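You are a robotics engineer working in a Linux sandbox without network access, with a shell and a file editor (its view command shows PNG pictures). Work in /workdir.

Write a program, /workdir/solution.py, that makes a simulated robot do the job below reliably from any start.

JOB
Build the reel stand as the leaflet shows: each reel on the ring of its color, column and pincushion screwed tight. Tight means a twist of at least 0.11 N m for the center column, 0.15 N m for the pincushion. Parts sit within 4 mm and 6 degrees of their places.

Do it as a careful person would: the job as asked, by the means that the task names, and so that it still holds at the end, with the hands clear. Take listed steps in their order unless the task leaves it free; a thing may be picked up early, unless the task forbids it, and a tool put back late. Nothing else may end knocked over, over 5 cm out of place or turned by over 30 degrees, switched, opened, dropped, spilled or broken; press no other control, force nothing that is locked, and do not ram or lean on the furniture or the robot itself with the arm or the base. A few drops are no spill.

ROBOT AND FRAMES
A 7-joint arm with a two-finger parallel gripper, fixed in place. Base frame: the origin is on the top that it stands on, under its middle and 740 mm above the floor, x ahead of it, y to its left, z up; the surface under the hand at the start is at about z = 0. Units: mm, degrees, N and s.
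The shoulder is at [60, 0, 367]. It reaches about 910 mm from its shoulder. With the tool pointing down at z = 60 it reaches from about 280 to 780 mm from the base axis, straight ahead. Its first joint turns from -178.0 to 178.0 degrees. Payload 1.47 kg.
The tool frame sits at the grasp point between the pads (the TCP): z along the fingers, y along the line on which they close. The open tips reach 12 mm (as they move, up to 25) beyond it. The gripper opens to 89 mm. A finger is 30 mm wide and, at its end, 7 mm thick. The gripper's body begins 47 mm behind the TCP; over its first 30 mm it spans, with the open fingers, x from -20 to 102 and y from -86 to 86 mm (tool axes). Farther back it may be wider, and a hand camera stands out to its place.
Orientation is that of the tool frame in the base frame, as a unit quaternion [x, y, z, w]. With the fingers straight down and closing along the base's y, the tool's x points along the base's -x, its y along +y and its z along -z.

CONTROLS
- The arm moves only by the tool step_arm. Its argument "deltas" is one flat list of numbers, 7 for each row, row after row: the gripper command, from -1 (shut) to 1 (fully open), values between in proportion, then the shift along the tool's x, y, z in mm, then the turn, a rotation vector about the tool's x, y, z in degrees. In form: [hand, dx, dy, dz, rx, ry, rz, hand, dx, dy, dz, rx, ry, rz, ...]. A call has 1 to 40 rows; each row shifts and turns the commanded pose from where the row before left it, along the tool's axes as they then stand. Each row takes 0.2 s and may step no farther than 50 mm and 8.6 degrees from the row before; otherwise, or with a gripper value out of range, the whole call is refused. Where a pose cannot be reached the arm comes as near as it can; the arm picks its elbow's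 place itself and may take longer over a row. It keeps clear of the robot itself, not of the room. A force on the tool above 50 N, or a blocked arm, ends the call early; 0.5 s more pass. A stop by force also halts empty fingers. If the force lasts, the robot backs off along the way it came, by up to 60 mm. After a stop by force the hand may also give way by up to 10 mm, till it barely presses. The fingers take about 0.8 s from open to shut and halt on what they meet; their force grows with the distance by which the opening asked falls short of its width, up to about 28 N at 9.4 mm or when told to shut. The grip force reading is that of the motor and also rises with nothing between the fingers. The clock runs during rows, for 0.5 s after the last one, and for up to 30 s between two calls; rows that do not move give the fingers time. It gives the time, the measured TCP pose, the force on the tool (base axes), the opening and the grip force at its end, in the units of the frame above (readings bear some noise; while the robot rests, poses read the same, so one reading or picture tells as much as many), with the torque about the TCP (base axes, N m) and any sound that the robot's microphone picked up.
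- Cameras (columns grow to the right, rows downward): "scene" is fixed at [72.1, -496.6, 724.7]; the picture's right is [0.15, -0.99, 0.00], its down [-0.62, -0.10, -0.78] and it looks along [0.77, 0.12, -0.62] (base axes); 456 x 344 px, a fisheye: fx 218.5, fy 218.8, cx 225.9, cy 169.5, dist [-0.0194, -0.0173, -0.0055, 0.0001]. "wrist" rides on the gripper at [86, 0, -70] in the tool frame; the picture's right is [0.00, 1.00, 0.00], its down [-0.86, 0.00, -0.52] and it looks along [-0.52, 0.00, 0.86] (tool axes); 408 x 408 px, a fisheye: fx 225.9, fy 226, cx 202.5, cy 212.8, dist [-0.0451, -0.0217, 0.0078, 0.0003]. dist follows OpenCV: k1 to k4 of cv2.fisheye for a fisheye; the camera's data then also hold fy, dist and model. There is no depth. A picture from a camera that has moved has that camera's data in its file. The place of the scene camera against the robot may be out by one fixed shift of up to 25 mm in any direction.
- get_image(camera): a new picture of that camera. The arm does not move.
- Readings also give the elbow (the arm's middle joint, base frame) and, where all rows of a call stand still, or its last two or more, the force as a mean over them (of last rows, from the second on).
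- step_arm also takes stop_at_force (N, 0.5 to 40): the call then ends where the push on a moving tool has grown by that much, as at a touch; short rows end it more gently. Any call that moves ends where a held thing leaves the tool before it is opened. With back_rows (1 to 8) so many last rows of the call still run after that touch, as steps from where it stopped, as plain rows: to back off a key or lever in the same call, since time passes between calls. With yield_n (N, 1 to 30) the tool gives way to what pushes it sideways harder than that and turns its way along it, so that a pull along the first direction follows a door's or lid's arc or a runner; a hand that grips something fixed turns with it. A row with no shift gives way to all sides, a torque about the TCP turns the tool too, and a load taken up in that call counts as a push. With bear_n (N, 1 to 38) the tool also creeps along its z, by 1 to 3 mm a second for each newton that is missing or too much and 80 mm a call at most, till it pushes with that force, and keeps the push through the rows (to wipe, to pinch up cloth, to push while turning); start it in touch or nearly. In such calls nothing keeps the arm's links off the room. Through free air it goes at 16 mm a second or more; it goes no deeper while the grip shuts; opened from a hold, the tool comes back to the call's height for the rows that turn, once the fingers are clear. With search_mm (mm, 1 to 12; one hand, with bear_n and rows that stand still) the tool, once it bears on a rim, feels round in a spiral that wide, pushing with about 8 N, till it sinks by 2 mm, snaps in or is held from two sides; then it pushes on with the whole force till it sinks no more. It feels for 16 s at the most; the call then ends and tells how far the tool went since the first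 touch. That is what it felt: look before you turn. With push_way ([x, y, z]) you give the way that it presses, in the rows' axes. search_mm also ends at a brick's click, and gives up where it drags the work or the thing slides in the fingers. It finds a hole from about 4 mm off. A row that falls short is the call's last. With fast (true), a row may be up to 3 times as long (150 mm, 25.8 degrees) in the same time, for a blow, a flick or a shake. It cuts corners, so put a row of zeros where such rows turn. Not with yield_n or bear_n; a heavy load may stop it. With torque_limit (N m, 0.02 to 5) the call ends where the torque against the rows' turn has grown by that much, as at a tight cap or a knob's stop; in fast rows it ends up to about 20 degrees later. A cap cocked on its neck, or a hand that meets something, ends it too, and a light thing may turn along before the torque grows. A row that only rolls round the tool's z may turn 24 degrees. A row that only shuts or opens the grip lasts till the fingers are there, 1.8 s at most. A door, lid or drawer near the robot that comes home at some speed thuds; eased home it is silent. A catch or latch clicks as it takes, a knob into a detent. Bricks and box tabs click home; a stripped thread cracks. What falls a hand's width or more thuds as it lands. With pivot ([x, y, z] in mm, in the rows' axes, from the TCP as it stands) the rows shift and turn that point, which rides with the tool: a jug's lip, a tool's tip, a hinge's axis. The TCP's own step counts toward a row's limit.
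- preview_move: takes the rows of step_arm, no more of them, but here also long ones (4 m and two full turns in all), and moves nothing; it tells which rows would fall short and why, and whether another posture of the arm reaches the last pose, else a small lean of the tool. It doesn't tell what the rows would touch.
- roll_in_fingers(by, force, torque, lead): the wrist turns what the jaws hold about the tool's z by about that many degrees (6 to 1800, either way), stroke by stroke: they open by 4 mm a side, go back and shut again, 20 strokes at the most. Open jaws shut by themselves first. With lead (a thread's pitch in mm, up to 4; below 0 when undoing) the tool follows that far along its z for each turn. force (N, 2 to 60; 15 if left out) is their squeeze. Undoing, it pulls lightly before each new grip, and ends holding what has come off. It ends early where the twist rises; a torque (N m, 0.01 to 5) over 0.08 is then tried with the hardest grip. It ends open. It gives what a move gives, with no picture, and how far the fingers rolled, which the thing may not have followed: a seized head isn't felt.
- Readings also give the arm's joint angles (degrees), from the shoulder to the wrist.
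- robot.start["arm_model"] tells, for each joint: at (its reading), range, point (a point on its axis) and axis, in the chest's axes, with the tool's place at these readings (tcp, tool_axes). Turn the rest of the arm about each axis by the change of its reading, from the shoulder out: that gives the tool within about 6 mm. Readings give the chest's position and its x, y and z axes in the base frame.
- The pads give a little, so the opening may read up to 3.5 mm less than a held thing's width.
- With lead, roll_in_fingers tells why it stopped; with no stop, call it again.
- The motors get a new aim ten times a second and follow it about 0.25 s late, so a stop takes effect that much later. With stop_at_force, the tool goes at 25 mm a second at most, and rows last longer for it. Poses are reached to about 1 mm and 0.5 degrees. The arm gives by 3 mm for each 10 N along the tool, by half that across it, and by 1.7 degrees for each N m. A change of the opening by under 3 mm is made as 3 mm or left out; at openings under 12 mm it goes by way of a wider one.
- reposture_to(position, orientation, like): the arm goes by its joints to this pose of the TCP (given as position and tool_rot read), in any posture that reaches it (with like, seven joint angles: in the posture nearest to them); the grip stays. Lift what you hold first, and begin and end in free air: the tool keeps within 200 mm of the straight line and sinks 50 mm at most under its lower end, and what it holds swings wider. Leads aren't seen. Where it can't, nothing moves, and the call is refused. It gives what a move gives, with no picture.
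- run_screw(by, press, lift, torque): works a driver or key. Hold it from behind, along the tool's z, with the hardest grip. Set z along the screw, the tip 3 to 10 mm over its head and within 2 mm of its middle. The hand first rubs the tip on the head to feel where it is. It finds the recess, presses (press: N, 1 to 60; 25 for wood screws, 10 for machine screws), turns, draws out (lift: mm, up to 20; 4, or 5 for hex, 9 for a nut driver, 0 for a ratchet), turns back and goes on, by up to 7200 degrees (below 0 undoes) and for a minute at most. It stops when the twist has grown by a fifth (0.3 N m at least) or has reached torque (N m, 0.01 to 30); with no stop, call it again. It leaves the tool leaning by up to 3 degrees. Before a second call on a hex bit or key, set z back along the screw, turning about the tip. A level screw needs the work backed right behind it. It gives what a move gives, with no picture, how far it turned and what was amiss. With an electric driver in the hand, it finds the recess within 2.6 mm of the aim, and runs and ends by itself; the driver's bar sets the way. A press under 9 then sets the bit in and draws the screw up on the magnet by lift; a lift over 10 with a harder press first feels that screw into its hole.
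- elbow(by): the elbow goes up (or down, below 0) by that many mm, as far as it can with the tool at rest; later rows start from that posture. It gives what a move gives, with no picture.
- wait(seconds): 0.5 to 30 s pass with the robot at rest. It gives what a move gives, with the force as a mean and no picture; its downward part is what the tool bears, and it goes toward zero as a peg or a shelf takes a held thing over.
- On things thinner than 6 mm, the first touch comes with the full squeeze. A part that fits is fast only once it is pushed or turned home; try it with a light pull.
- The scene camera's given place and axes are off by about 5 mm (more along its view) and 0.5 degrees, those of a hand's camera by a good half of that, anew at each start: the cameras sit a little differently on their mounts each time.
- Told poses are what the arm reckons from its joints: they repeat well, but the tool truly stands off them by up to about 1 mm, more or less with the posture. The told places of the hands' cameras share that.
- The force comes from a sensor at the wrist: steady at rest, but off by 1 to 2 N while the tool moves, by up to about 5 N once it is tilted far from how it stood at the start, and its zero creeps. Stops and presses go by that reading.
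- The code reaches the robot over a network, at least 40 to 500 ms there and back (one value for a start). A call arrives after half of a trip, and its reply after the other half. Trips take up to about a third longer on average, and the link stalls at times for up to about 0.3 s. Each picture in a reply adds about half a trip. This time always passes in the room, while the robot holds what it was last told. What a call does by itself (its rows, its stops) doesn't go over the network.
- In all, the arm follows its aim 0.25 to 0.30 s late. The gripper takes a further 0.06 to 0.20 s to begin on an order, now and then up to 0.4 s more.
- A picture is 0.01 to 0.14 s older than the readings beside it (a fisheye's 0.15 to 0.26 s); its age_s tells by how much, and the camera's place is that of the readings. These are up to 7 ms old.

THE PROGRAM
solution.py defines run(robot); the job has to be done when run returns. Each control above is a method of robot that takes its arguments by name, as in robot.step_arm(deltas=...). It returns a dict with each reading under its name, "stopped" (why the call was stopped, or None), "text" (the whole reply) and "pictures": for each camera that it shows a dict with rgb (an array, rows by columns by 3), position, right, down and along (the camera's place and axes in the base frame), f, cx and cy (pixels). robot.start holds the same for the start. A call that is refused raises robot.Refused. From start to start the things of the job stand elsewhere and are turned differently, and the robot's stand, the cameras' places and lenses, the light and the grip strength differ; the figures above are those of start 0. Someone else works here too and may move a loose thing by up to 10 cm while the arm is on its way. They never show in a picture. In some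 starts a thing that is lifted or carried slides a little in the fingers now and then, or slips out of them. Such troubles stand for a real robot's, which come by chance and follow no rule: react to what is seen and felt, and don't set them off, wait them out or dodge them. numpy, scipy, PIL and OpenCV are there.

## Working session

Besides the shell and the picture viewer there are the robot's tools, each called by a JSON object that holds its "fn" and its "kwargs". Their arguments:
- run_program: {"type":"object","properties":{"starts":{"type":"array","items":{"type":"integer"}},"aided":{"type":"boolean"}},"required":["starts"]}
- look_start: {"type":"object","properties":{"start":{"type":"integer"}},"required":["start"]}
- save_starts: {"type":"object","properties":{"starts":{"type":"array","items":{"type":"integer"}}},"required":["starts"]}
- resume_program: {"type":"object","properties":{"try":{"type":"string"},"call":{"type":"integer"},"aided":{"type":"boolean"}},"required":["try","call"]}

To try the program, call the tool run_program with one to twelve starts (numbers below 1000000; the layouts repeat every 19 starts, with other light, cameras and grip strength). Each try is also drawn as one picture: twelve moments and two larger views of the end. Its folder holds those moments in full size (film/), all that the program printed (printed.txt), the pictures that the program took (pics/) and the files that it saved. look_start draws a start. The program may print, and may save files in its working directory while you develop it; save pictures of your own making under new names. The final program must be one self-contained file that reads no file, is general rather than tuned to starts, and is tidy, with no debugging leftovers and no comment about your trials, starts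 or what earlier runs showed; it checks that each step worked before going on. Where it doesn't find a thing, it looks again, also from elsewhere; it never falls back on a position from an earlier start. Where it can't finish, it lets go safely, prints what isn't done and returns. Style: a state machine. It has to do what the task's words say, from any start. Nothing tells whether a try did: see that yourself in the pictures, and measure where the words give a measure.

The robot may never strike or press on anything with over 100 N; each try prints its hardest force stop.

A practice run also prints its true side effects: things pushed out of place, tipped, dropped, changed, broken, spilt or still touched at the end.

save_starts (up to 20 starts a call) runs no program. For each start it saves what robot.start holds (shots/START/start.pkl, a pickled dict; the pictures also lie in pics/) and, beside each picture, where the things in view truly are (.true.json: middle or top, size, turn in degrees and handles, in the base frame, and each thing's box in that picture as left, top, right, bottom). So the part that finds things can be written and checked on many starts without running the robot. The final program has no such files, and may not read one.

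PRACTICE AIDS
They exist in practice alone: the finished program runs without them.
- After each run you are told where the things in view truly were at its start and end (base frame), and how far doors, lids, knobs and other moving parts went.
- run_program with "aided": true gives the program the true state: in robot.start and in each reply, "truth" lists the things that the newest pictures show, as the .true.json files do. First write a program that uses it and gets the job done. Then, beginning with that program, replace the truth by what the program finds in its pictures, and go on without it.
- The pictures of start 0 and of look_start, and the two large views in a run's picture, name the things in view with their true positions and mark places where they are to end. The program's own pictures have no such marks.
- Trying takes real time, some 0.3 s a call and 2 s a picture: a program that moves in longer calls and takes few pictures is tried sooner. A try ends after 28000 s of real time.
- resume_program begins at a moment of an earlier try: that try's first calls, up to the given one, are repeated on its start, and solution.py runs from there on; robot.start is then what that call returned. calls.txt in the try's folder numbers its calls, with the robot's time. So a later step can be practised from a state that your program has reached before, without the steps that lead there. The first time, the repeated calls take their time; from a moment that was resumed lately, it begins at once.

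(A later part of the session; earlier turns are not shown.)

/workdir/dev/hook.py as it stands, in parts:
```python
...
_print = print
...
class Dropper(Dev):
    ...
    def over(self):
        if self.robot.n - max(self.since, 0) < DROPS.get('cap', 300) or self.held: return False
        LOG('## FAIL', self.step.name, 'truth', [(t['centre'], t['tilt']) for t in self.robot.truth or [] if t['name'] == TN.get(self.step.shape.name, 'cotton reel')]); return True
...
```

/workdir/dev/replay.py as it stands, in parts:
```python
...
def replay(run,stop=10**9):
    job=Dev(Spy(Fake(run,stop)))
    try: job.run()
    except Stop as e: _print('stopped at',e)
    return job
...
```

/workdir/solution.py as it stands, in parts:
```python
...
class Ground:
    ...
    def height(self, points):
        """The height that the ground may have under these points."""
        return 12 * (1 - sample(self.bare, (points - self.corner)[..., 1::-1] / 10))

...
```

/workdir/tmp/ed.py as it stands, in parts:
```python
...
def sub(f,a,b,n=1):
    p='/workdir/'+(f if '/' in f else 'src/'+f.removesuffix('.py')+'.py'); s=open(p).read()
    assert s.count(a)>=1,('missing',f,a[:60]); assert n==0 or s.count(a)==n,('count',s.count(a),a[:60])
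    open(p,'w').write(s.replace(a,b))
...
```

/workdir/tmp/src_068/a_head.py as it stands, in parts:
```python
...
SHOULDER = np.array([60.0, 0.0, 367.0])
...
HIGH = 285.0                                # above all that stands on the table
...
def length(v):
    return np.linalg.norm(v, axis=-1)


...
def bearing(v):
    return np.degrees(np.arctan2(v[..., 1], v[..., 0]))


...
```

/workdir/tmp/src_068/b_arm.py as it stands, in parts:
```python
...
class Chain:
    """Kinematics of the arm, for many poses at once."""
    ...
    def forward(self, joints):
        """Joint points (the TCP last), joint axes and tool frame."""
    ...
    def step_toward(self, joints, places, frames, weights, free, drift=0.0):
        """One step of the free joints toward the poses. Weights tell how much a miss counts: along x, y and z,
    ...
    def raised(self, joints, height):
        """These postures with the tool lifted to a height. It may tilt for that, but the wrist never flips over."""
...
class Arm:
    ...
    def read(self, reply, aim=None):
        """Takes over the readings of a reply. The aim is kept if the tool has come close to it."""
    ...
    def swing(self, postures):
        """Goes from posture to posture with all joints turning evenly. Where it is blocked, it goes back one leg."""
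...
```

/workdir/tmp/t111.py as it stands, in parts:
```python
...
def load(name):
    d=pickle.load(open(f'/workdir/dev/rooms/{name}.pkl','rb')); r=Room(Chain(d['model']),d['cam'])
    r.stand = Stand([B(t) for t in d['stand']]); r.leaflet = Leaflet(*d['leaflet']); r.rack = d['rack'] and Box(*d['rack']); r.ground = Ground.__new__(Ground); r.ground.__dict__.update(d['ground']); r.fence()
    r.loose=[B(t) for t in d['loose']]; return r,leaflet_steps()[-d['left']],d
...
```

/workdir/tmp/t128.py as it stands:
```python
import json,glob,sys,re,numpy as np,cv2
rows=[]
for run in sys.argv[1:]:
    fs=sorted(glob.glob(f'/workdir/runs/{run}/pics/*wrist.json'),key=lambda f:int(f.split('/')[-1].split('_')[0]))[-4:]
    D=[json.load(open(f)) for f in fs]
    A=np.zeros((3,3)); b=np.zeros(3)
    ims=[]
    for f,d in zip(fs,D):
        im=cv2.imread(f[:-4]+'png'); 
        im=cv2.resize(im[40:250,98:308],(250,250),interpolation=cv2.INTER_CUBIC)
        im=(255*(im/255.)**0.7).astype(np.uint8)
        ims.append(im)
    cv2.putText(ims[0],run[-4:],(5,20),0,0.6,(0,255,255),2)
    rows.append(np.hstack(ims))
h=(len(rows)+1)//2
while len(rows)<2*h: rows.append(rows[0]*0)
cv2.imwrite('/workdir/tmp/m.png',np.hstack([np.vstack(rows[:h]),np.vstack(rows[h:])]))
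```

```bash
cd /workdir; sed -n '/^class Chain/,/^class /p' src/*.py | head -170; sed -n '/def find_foot/,/^    def /p' src/h_job.py; sed -n '/def swing/,/^    def /p' src/*.py
```

```text
class Chain:
    """Kinematics of the arm, for many poses at once."""

    def __init__(self, model):
        points = np.array([*model["point"], model["tcp"]], float)
        axes, tool = unit(model["axis"]), np.array(model["tool_axes"], float).T
        for j, reading in enumerate(model["at"]):
            back = turn(-reading * axes[j])
            points[j + 1:] = (points[j + 1:] - points[j]) @ back.T + points[j]
            axes[j + 1:], tool = axes[j + 1:] @ back.T, back @ tool
        self.points, self.axes = points + SHOULDER * UP, axes
        self.tool = Rotation.from_matrix(tool).as_matrix()
        self.low, self.high = np.array(model["range"], float).T + np.outer([1, -1], [8, 8, 8, 0, 8, 8, 8])

    def forward(self, joints):
        """Joint points (the TCP last), joint axes and tool frame."""
        frame, points, axes = np.eye(3)[None], [np.tile(self.points[0], (len(joints), 1))], []
        for j, axis in enumerate(self.axes):
            frame = frame @ turn(joints[:, j, None] * axis)
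            axes.append(frame @ axis)
            points.append(points[-1] + frame @ (self.points[j + 1] - self.points[j]))
        return np.stack(points, 1), np.stack(axes, 1), frame @ self.tool

    def step_toward(self, joints, places, frames, weights, free, drift=0.0):
        """One step of the free joints toward the poses. Weights tell how much a miss counts: along x, y and z,
        about them, and in the fold of the elbow. Returns the new joint angles and the misses."""
        points, axes, reached = self.forward(joints)
        fold = np.minimum(FOLDED - joints[:, 3:4], 0)
        spin = turn_between(np.eye(3), frames @ reached.swapaxes(1, 2))
        miss = np.hstack([places - points[:, 7], spin, fold]) * weights
        slope = np.concatenate([np.radians(np.cross(axes, points[:, 7:] - points[:, :7])), axes,
                                (fold[..., None] < 0) * np.eye(7)[:, 3:4]], 2) * np.outer(free, weights)
        drift = (2 - joints) * drift
        rest = miss - (drift[:, None] @ slope)[:, 0]
        damped = slope.swapaxes(1, 2) @ slope + 1e-3 * np.eye(7)
        step = drift + (slope @ np.linalg.solve(damped, rest[..., None]))[..., 0]
        return np.clip(joints + step / np.maximum(1, abs(step).max(1, keepdims=True) / 20), self.low, self.high), miss

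    def inverse(self, places, frames, joints=None):
        """Joint angles near the given ones, or else with the elbow up, and whether they reach the poses.
        Where the elbow would fold too far, it swings out to the side."""
        fresh = joints is None
        if fresh:
            joints = np.tile([0.0, 15, 0, 125, 0, 40, 0], (len(places), 1))
            joints[:, 0] = bearing(places - 250 * frames[:, :, 2] - SHOULDER)
            joints[:, 6] = (joints[:, 0] - bearing(frames[:, :, 1]) + 90) % 360 - 180
        for remaining in range(28 if fresh else 14, 0, -1):
            drift = np.array([0, 0, 0.3, 0, 0.1, 0, 0]) * (fresh and remaining > 6)
            joints, miss = self.step_toward(joints, places, frames, [0.2, 0.2, 0.2, 1, 1, 1, 0.5], np.ones(7), drift)
        return joints, (length(miss[:, :6]) < 0.3) & (joints[:, 3] < FOLDED + 3.5)

    def raised(self, joints, height):
        """These postures with the tool lifted to a height. It may tilt for that, but the wrist never flips over."""
        points, _, frames = self.forward(joints)
        places = np.maximum(points[:, 7], [-np.inf, -np.inf, height])
        for _ in range(8):
            joints = self.step_toward(joints, places, frames, [0.6, 0.6, 2, 1, 1, 1, 6], [1, 1, 0, 1, 0, 1, 0])[0]
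        return joints


class Arm:
    def find_foot(self):
        """Looks down from a fan of high poses till the foot and the leaflet are found."""
        arm, room = self.arm, self.room
        around = bearing(arm.place - SHOULDER)
        yaws = [yaw for yaw in around % 30 + np.arange(-150, 121, 30) if abs(yaw) < 125]
        room.stand, room.leaflet, room.walls, self.floor = None, None, [], HIGH
        self.hue = table_hue([self.robot.start["pictures"]["wrist"]["rgb"], *(view.rgb for view in self.views)])
        arm.rise(HIGH - 40)
        self.views = [self.snap()]
        if abs(arm.joints[0] - around) > 20:
            arm.swing(arm.chain.raised(np.linspace(arm.joints, [around, -10, 0, 130, 0, 58, 0], 5)[1:], HIGH - 20))
        while yaws:
            yaw = min(yaws, key=lambda a: abs(a - around) + 0.2 * abs(a))
            yaws.remove(yaw)
            legs = int(abs(yaw - arm.joints[0]) / 32) + 1
            arm.swing([lookout(a) for a in np.linspace(arm.joints[0], yaw, legs + 1)[1:]])
            self.views.append(self.snap())
            if len(self.views) > 2 and not room.stand:
                for score, foot in find(FOOT, self.views, SHOULDER, 760)[:1]:
                    if score > FOOT.sure and shown_twice(self.views, foot.top):
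                        room.stand, around = Stand([foot]), bearing(foot.place + 170 * foot.frame[:, 0] - SHOULDER)
                        across = foot.frame[:, 1]
                        yaws = [a for a in yaws if abs((SHOULDER + 400 * heading(a) - foot.place) @ across) < 570]
            if len(self.views) > 3 and room.stand:
                leaflet = find_leaflet(self.views, room.stand.middle * [1, 1, 0])
                enough = 0.6 if any(abs(a - around) < 60 for a in yaws) else 0.4
                if edge_match(leaflet, self.views)[0] > enough and shown_twice(self.views, leaflet.front):
                    room.leaflet = leaflet
                    room.fence()
                    break
        if not room.leaflet:
            raise Trouble(f"the {'leaflet' if room.stand else 'foot'} is not to be seen")
        self.floor = CRUISE
        return self.measure_foot

    def measure_foot(self):
    def swing(self, postures):
        """Goes from posture to posture with all joints turning evenly. Where it is blocked, it goes back one leg."""
        for posture in postures:
            before = self.joints
            self.take(posture)
            if reason := self.stopped:
                if "left the tool" not in reason:
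                    self.take(before)
                raise Trouble(f"the arm was stopped ({reason})")

    def take(self, posture):
```

```bash
cd /workdir; sed -n '/    def take/,/^    def /p' src/b_arm.py; cat > tmp/t130.py <<'E'
exec(open('/workdir/dev/replay.py').read())
import pickle
S=pickle.load(open('/workdir/tmp/starts.pkl','rb'))
m0=S[list(S)[0]][0]
S[1033]=(S[200][0] if 200 in S else m0,[-108.2,-50.8,75.3,110.5,48.5,87.8,136.9],[523,-54,354])
def capped(ch,joints,lo,hi):
    points,_,frames=ch.forward(joints)
    places=np.clip(points[:,7],[-np.inf,-np.inf,lo],[np.inf,np.inf,hi])
    for _ in range(8):
        joints=ch.step_toward(joints,places,frames,[0.6,0.6,2,1,1,1,6],[1,1,0,1,0,1,0])[0]
    return joints
def dense(j0,P):
    P=np.vstack([j0,P]); return np.vstack([np.linspace(a,b,8) for a,b in zip(P,P[1:])])
rows=[]
for s,(m,j,p) in S.items():
    ch=Chain(m); j=np.array(j,float); p=ch.forward(j[None])[0][0,7]
    around=bearing(p-SHOULDER)
    if abs(j[0]-around)<=20: continue
    way=np.linspace(j,[around,-10,0,130,0,58,0],5)[1:]
    out=[]
    for P in (ch.raised(way,HIGH-20),capped(ch,way,HIGH-20,HIGH+20)):
        pts,_,fr=ch.forward(dense(j,P))
        out+= [pts[:,7,2].max(),pts[:,7,2].min(),pts[:,5,2].max(),pts[:,3,2].max(),length(pts[:,5,:2]).max(),np.degrees(np.arccos(-fr[:,2,2])).max()]
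    rows.append([s,p[2],ch.forward(j[None])[0][0,5,2]]+out)
np.set_printoptions(linewidth=200,suppress=True,precision=0)
R=np.array(rows); R=R[np.argsort(-R[:,5])]
_print('s z0 w0 | tcpmax tcpmin wristmax elbowmax wristr tilt | same capped'); _print(R[:16]); _print(R.max(0)); _print(R.min(0))
ch=Chain(S[1033][0]); j=np.array(S[1033][1]); around=bearing(ch.forward(j[None])[0][0,7]-SHOULDER)
way=np.linspace(j,[around,-10,0,130,0,58,0],5)[1:]
for P in (ch.raised(way,HIGH-20),capped(ch,way,HIGH-20,HIGH+20)):
    P=np.vstack([j,P]); pts=ch.forward(P)[0]
    _print(np.hstack([P,pts[:,3],pts[:,5],pts[:,7]]))
E
python3 tmp/t130.py; head -20 runs/068_start1033/calls.txt | cut -c1-260; head -12 runs/068_start1033/printed.txt
```

```text
    def take(self, posture):
        """Goes to a posture by the joints or, where the robot's own body forbids that, along a straight line."""
        points, _, frames = self.chain.forward(posture[None])
        place, frame = points[0, 7], frames[0]
        orientation = Rotation.from_matrix(frame).as_quat().tolist()
        with suppress(self.robot.Refused):
            reply = self.robot.reposture_to(position=place.tolist(), orientation=orientation, like=posture.tolist())
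            self.read(reply, (place, frame))
            if "robot's body" not in (self.stopped or ""):
                return
        start = self.aim
        self.follow([(place, frame)])
        if self.stopped or abs(self.joints - posture)[:4].max() > 20:
            self.follow([start])
            raise Trouble("the arm finds no way there")

    def rest(self, rows=1):
s z0 w0 | tcpmax tcpmin wristmax elbowmax wristr tilt | same capped
[[1033.  354.  601.  463.  317.  687.  665.  467.   13.  365.  305.  604.  665.  467.   15.]
 [ 200.  354.  601.  448.  317.  675.  665.  455.   12.  360.  305.  602.  665.  455.   13.]
 [  12.  249.  496.  453.  249.  669.  665.  483.   17.  319.  249.  549.  665.  483.   20.]
 [ 207.  351.  598.  425.  316.  658.  665.  407.   10.  353.  305.  598.  665.  407.   10.]
 [ 182.  332.  579.  419.  317.  651.  665.  409.   11.  338.  305.  581.  665.  409.   11.]
 [ 103.  324.  571.  420.  317.  651.  665.  409.   11.  333.  305.  575.  665.  409.   11.]
 [  24.  354.  601.  408.  317.  643.  665.  402.    8.  354.  305.  601.  665.  402.    9.]
 [ 150.  351.  598.  407.  317.  643.  665.  396.    8.  351.  305.  598.  665.  396.    9.]
 [ 188.  306.  553.  411.  306.  642.  665.  409.   11.  322.  305.  561.  665.  409.   11.]
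 [ 142.  314.  561.  408.  314.  640.  665.  408.   10.  325.  305.  566.  665.  408.   11.]
 [  26.  292.  538.  407.  292.  637.  665.  410.   11.  315.  292.  552.  665.  410.   12.]
 [ 117.  289.  536.  406.  289.  637.  665.  410.   11.  314.  289.  551.  665.  410.   12.]
 [ 226.  288.  535.  406.  288.  636.  665.  410.   11.  313.  288.  550.  665.  410.   12.]
 [   8.  353.  599.  399.  317.  635.  665.  415.    8.  353.  305.  599.  665.  415.    8.]
 [ 213.  354.  600.  396.  317.  635.  665.  395.    7.  354.  305.  600.  665.  395.    7.]
 [ 157.  288.  534.  404.  288.  634.  665.  410.   11.  312.  288.  549.  665.  410.   12.]]
[1033.  354.  601.  463.  317.  687.  665.  514.   35.  365.  305.  604.  665.  514.   35.]
[  1. 246. 493. 317. 240. 560. 665. 389.   2. 305. 240. 549. 665. 389.   2.]
[[-108.  -51.   75.  110.   48.   88.  137.  177.  192.  563.  467.   -1.  601.  523.  -54.  354.]
 [ -83.  -41.   56.  115.   36.   80.  103.   82.  173.  608.  390.   16.  673.  494.  -37.  443.]
 [ -57.  -30.   38.  120.   24.   73.   68.   26.  112.  641.  351.  -16.  684.  474.  -49.  460.]
 [ -32.  -20.   19.  125.   12.   65.   34.   23.   43.  659.  362.  -45.  640.  476.  -59.  408.]
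 [  -7.  -10.    0.  130.    0.   58.    0.   61.   -0.  665.  394.  -39.  561.  478.  -48.  317.]]
[[-108.  -51.   75.  110.   48.   88.  137.  177.  192.  563.  467.   -1.  601.  523.  -54.  354.]
 [ -66.  -27.   56.  139.   36.   47.  103.   55.  117.  641.  367.   -0.  528.  491.  -37.  305.]
 [ -47.  -22.   38.  142.   24.   44.   68.   34.   75.  654.  348.  -20.  529.  474.  -49.  305.]
 [ -29.  -15.   19.  138.   12.   47.   34.   43.   29.  663.  362.  -45.  537.  476.  -59.  305.]
 [  -7.   -9.    0.  131.    0.   56.    0.   65.   -1.  665.  394.  -39.  549.  478.  -48.  305.]]
1 0.9 s step_arm
2 1.1 s get_image
3 2.9 s reposture_to
4 4.3 s reposture_to
5 5.5 s reposture_to
6 6.5 s step_arm
7 6.7 s get_image
8 8.2 s reposture_to
9 9.5 s reposture_to
10 10.5 s step_arm
11 10.7 s get_image
12 12.4 s reposture_to
13 13.8 s reposture_to
14 15.3 s reposture_to
15 16.8 s reposture_to
16 18.4 s reposture_to
17 19.4 s step_arm
18 19.6 s get_image
19 21.3 s reposture_to
20 22.2 s step_arm
centre column: the arm was stopped (the arm was blocked; the commanded pose is now the measured one)
centre column: the arm was stopped (the arm was blocked; the commanded pose is now the measured one)
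centre column: in place, 1.5 mm and 0.2 degrees off, tightened with 0.31 N m
rod for the green reel: in place, 0.1 mm and 0.3 degrees off
rod for the red reel: in place, 0.2 mm and 0.4 degrees off
rod for the blue reel: in place, 0.1 mm and 0.3 degrees off
green reel: in place, 0.5 mm and 0.5 degrees off
red reel: in place, 0.7 mm and 0.5 degrees off
blue reel: in place, 0.8 mm and 0.6 degrees off
thimble: in place, 1.6 mm and 0.1 degrees off
top plate: in place, 0.6 mm and 0.4 degrees off
pincushion: in place, 0.4 mm and 0.1 degrees off, tightened with 0.31 N m
```

```bash
cd /workdir/tmp && python3 - <<'E'
from ed import *
sub('b_arm.py','''    def raised(self, joints, height):
        """These postures with the tool lifted to a height. It may tilt for that, but the wrist never flips over."""
        points, _, frames = self.forward(joints)
        places = np.maximum(points[:, 7], [-np.inf, -np.inf, height])
''','''    def raised(self, joints, height, ceiling=np.inf):
        """These postures with the tool lifted to a height and kept under a ceiling. It may tilt for that, but the
        wrist never flips over."""
        points, _, frames = self.forward(joints)
        places = np.clip(points[:, 7], [-np.inf, -np.inf, height], [np.inf, np.inf, ceiling])
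''',1)
sub('h_job.py','''            arm.swing(arm.chain.raised(np.linspace(arm.joints, [around, -10, 0, 130, 0, 58, 0], 5)[1:], HIGH - 20))
''','''            way = np.linspace(arm.joints, [around, -10, 0, 130, 0, 58, 0], 5)[1:]
            arm.swing(arm.chain.raised(way, HIGH - 20, HIGH + 35))
''',1)
E
cd /workdir && ./build.sh final; diff solution.py tmp/solution_068.py; python3 -m py_compile solution.py && cp solution.py tmp/solution_071.py; awk 'length>120{print FILENAME":"FNR": "$0}' solution.py
```

```text
159,161c159,160
<     def raised(self, joints, height, ceiling=np.inf):
<         """These postures with the tool lifted to a height and kept under a ceiling. It may tilt for that, but the
<         wrist never flips over."""
---
>     def raised(self, joints, height):
>         """These postures with the tool lifted to a height. It may tilt for that, but the wrist never flips over."""
163c162
<         places = np.clip(points[:, 7], [-np.inf, -np.inf, height], [np.inf, np.inf, ceiling])
---
>         places = np.maximum(points[:, 7], [-np.inf, -np.inf, height])
1528,1529c1527
<             way = np.linspace(arm.joints, [around, -10, 0, 130, 0, 58, 0], 5)[1:]
<             arm.swing(arm.chain.raised(way, HIGH - 20, HIGH + 35))
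---
>             arm.swing(arm.chain.raised(np.linspace(arm.joints, [around, -10, 0, 130, 0, 58, 0], 5)[1:], HIGH - 20))
```

{"fn": "run_program", "kwargs": {"starts": [1033,1034,1035,1036]}}

```text
start 1033: the program ran to its end; ended at 1619 s after 936 calls; force stops 0; side effects: none; picture: runs/073_start1033/film.png
truly, at the start (base frame, mm): brass rod middle [638.0, 157.0, 52.0], turned 49.0 degrees; cotton reel middle [492.0, 226.0, 23.0], turned 15.0 degrees; brass rod middle [605.0, 120.0, 52.0], turned 49.0 degrees; cotton reel middle [444.0, 94.0, 27.0], turned -108.0 degrees; brass rod middle [572.0, 82.0, 52.0], turned 49.0 degrees; cotton reel middle [557.0, 309.0, 23.0], turned 83.0 degrees; top plate middle [209.0, -216.0, 26.0], turned -135.0 degrees; thimble middle [193.0, -129.0, 19.0], turned 45.0 degrees; center column middle [259.0, -302.0, 20.0], turned -126.0 degrees; pincushion middle [258.0, -103.0, 31.0], turned 45.0 degrees; stand foot middle [396.0, 0.0, 21.0], turned -135.0 degrees; reel board middle [575.0, 146.0, 16.0], turned -131.0 degrees; stand leaflet middle [439.0, -342.0, 133.0], turned -133.0 degrees; small neck band middle [741.0, 104.0, 2.0], its own corners [[660.0, 73.0, 1.0], [706.0, 25.0, 1.0], [709.0, 24.0, 2.0], [661.0, 70.0, 3.0]], 56% lying open
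truly, at the end (base frame, mm): cotton reel middle [406.0, 40.0, 49.0], turned 147.0 degrees; cotton reel middle [357.0, -12.0, 49.0], turned 1.0 degrees; top plate middle [396.0, -1.0, 95.0], turned -136.0 degrees; thimble middle [349.0, 46.0, 37.0], turned 160.0 degrees; pincushion middle [396.0, 0.0, 127.0], turned 115.0 degrees; stand foot middle [396.0, 0.0, 21.0], turned -135.0 degrees; reel board middle [574.0, 146.0, 16.0], turned -131.0 degrees; top parts board middle [240.0, -184.0, 9.0], turned -135.0 degrees; stand leaflet middle [439.0, -342.0, 133.0], turned -133.0 degrees; small neck band middle [741.0, 104.0, 2.0], its own corners [[660.0, 73.0, 1.0], [706.0, 25.0, 1.0], [709.0, 24.0, 2.0], [661.0, 70.0, 3.0]], 56% lying open
centre column: the arm was stopped (the held thing left the tool; the commanded pose is now the measured one)
centre column: the hand did not get there (stopped in row 1: the held thing left the tool; the commanded pose is now the measured one)
centre column: in place, 1.5 mm and 0.2 degrees off, tightened with 0.31 N m
rod for the green reel: in place, 0.1 mm and 0.3 degrees off
rod for the red reel: in place, 0.3 mm and 0.1 degrees off
rod for the blue reel: in place, 0.1 mm and 3.1 degrees off
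green reel: in place, 1.0 mm and 0.3 degrees off
red reel: in place, 1.1 mm and 0.6 degrees off
blue reel: in place, 1.7 mm and 0.3 degrees off
thimble: in place, 2.0 mm and 0.1 degrees off
top plate: in place, 0.8 mm and 0.5 degrees off
pincushion: in place, 0.3 mm and 0.4 degrees off, tightened with 0.34 N m
The reel stand is built.

start 1034: the program ran to its end; ended at 1525 s after 917 calls; force stops 0; side effects: none; picture: runs/073_start1034/film.png
truly, at the start (base frame, mm): brass rod middle [654.0, -333.0, 52.0], turned 2.0 degrees; cotton reel middle [704.0, -184.0, 23.0], turned 28.0 degrees; brass rod middle [604.0, -335.0, 52.0], turned 2.0 degrees; cotton reel middle [552.0, -197.0, 23.0], turned 149.0 degrees; brass rod middle [554.0, -337.0, 52.0], turned 2.0 degrees; cotton reel middle [732.0, -305.0, 17.0], turned 103.0 degrees; top plate middle [95.0, -306.0, 26.0], turned -178.0 degrees; thimble middle [142.0, -233.0, 19.0], turned 2.0 degrees; center column middle [194.0, -341.0, 21.0], turned -98.0 degrees; pincushion middle [208.0, -257.0, 31.0], turned 2.0 degrees; stand foot middle [380.0, -280.0, 21.0], turned 180.0 degrees; reel board middle [603.0, -295.0, 16.0], turned -178.0 degrees; top parts board middle [140.0, -305.0, 9.0], turned -178.0 degrees; stand leaflet middle [139.0, -517.0, 133.0], turned 180.0 degrees; small neck band middle [697.0, -450.0, 2.0], its own corners [[618.0, -415.0, 1.0], [617.0, -481.0, 1.0], [618.0, -484.0, 2.0], [618.0, -418.0, 3.0]], 56% lying open
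truly, at the end (base frame, mm): cotton reel middle [381.0, -321.0, 49.0], turned 10.0 degrees; cotton reel middle [343.0, -261.0, 49.0], turned -129.0 degrees; top plate middle [380.0, -281.0, 95.0], turned -179.0 degrees; thimble middle [380.0, -215.0, 37.0], turned 72.0 degrees; pincushion middle [380.0, -280.0, 127.0], turned 14.0 degrees; stand foot middle [380.0, -280.0, 21.0], turned 180.0 degrees; top parts board middle [140.0, -305.0, 9.0], turned -178.0 degrees; reel board middle [603.0, -295.0, 16.0], turned -178.0 degrees; stand leaflet middle [139.0, -517.0, 133.0], turned 180.0 degrees
centre column: in place, 0.6 mm and 0.2 degrees off, tightened with 0.35 N m
rod for the green reel: in place, 0.1 mm and 0.3 degrees off
rod for the red reel: in place, 0.1 mm and 0.2 degrees off
rod for the blue reel: in place, 0.1 mm and 0.3 degrees off
green reel: in place, 1.5 mm and 1.4 degrees off
red reel: in place, 1.2 mm and 0.3 degrees off
blue reel: the arm was stopped (the held thing left the tool; the commanded pose is now the measured one)
blue reel: the arm was stopped (the held thing left the tool; the commanded pose is now the measured one)
blue reel: in place, 0.8 mm and 0.7 degrees off
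thimble: in place, 1.9 mm and 0.3 degrees off
top plate: in place, 0.6 mm and 0.6 degrees off
pincushion: in place, 0.8 mm and 0.4 degrees off, tightened with 0.48 N m
The reel stand is built.

start 1035: the program ran to its end; ended at 1351 s after 797 calls; force stops 0; side effects: none; picture: runs/073_start1035/film.png
truly, at the start (base frame, mm): brass rod middle [610.0, -330.0, 52.0], turned 0.0 degrees; cotton reel middle [581.0, -247.0, 31.0], turned 173.0 degrees; brass rod middle [560.0, -330.0, 52.0], turned 0.0 degrees; cotton reel middle [512.0, -174.0, 17.0], turned 4.0 degrees; brass rod middle [510.0, -330.0, 52.0], turned 0.0 degrees; cotton reel middle [646.0, -287.0, 31.0], turned 20.0 degrees; top plate middle [45.0, -300.0, 26.0], turned 180.0 degrees; thimble middle [95.0, -228.0, 19.0], turned 0.0 degrees; center column middle [173.0, -398.0, 19.0], turned -131.0 degrees; pincushion middle [160.0, -255.0, 31.0], turned 0.0 degrees; stand foot middle [330.0, -280.0, 21.0], turned 180.0 degrees; top parts board middle [90.0, -300.0, 9.0], turned 180.0 degrees; stand leaflet middle [58.0, -559.0, 133.0], turned 178.0 degrees; reel board middle [560.0, -290.0, 16.0], turned -180.0 degrees
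truly, at the end (base frame, mm): cotton reel middle [365.0, -259.0, 49.0], turned -81.0 degrees; brass rod middle [365.0, -259.0, 54.0], turned 165.0 degrees; cotton reel middle [293.0, -261.0, 49.0], turned -71.0 degrees; top plate middle [330.0, -281.0, 95.0], turned -180.0 degrees; thimble middle [330.0, -215.0, 37.0], turned 70.0 degrees; center column middle [330.0, -280.0, 71.0], turned 64.0 degrees; pincushion middle [330.0, -280.0, 127.0], turned -30.0 degrees; stand foot middle [330.0, -280.0, 21.0], turned 180.0 degrees; reel board middle [560.0, -290.0, 16.0], turned 180.0 degrees; top parts board middle [90.0, -300.0, 9.0], turned 180.0 degrees; small neck band middle [647.0, -450.0, 2.0], its own corners [[568.0, -415.0, 1.0], [567.0, -481.0, 1.0], [568.0, -484.0, 2.0], [568.0, -418.0, 3.0]], 56% lying open
centre column: in place, 0.7 mm and 0.4 degrees off, tightened with 0.34 N m
rod for the green reel: in place, 0.1 mm and 0.4 degrees off
rod for the red reel: in place, 0.0 mm and 4.0 degrees off
rod for the blue reel: in place, 0.1 mm and 0.0 degrees off
green reel: in place, 1.0 mm and 1.3 degrees off
red reel: in place, 0.6 mm and 0.8 degrees off
blue reel: in place, 0.8 mm and 1.1 degrees off
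thimble: in place, 1.5 mm and 0.1 degrees off
top plate: in place, 1.0 mm and 0.6 degrees off
pincushion: in place, 0.9 mm and 0.5 degrees off, tightened with 0.65 N m
The reel stand is built.

start 1036: the program ran to its end; ended at 1535 s after 830 calls; force stops 0; side effects: none; picture: runs/073_start1036/film.png
truly, at the start (base frame, mm): brass rod middle [660.0, -330.0, 52.0], turned 0.0 degrees; cotton reel middle [747.0, -308.0, 23.0], turned 13.0 degrees; brass rod middle [610.0, -330.0, 52.0], turned 0.0 degrees; cotton reel middle [491.0, -398.0, 17.0], turned 101.0 degrees; brass rod middle [560.0, -330.0, 52.0], turned 0.0 degrees; cotton reel middle [627.0, -263.0, 31.0], turned 111.0 degrees; top plate middle [97.0, -284.0, 26.0], turned 177.0 degrees; thimble middle [151.0, -215.0, 19.0], turned -3.0 degrees; center column middle [250.0, -405.0, 13.0], turned -44.0 degrees; pincushion middle [214.0, -245.0, 31.0], turned -3.0 degrees; stand foot middle [380.0, -280.0, 21.0], turned 180.0 degrees; top parts board middle [142.0, -286.0, 9.0], turned 177.0 degrees; stand leaflet middle [140.0, -555.0, 133.0], turned -179.0 degrees; reel board middle [610.0, -290.0, 16.0], turned -180.0 degrees
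truly, at the end (base frame, mm): cotton reel middle [415.0, -258.0, 49.0], turned -153.0 degrees; cotton reel middle [344.0, -260.0, 49.0], turned 41.0 degrees; top plate middle [380.0, -279.0, 95.0], turned 180.0 degrees; thimble middle [381.0, -215.0, 37.0], turned 108.0 degrees; pincushion middle [380.0, -280.0, 127.0], turned 12.0 degrees; stand foot middle [380.0, -280.0, 21.0], turned 180.0 degrees; top parts board middle [142.0, -286.0, 9.0], turned 177.0 degrees; reel board middle [610.0, -290.0, 16.0], turned -180.0 degrees; stand leaflet middle [140.0, -555.0, 133.0], turned -179.0 degrees
centre column: in place, 1.2 mm and 0.3 degrees off, tightened with 0.34 N m
rod for the green reel: in place, 0.1 mm and 0.2 degrees off
rod for the red reel: in place, 0.2 mm and 3.4 degrees off
rod for the blue reel: in place, 0.1 mm and 0.3 degrees off
green reel: in place, 0.3 mm and 1.4 degrees off
red reel: in place, 0.7 mm and 0.8 degrees off
blue reel: in place, 1.1 mm and 0.9 degrees off
thimble: in place, 1.4 mm and 0.2 degrees off
top plate: in place, 1.1 mm and 0.2 degrees off
pincushion: in place, 0.7 mm and 0.5 degrees off, tightened with 0.41 N m
The reel stand is built.
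```

```bash
cd /workdir; cmp solution.py tmp/solution_071.py && echo final-build; grep -c "truth\|imwrite\|pickle" solution.py; python3 tmp/t128.py $(cd runs; ls -d 073_*); grep -il "leant" runs/073_*/*.txt; grep -n "stop\|left" runs/073_start1033/calls.txt runs/073_start1034/calls.txt | head
```

```text
final-build
0
```

View /workdir/tmp/m.png

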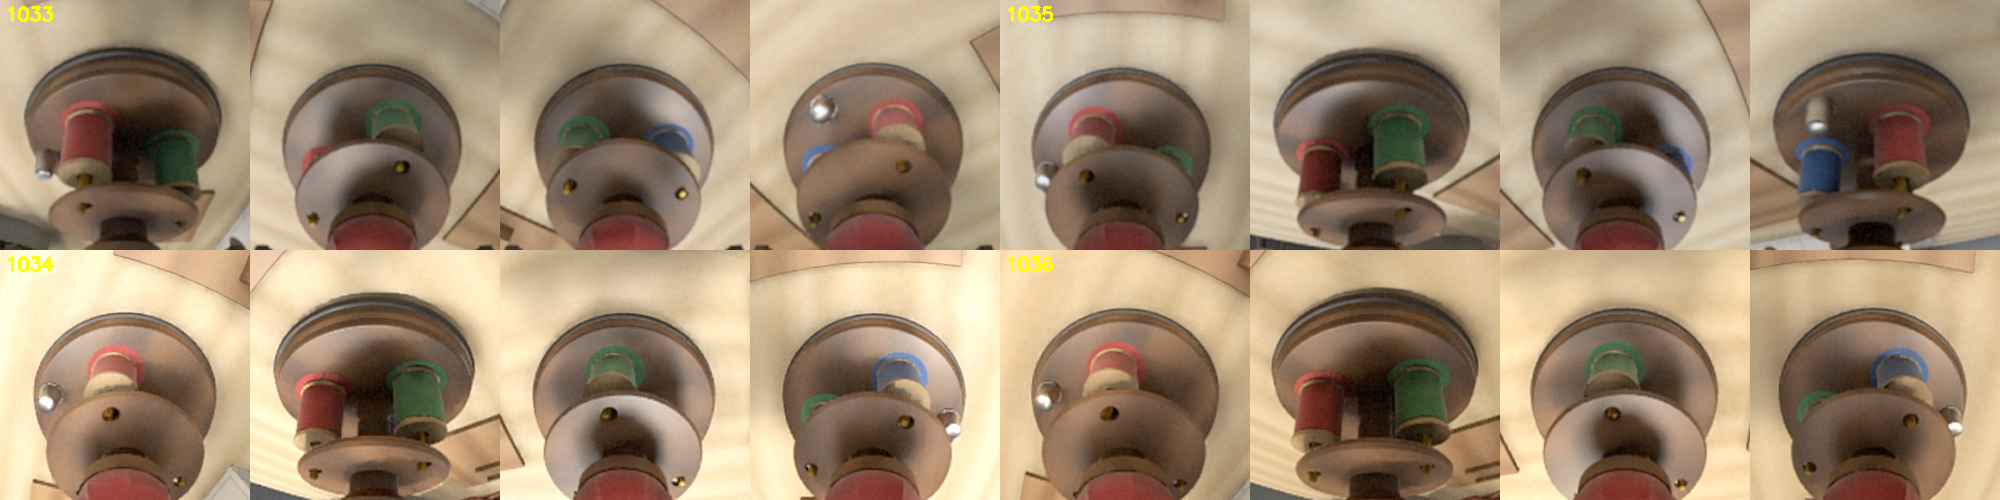

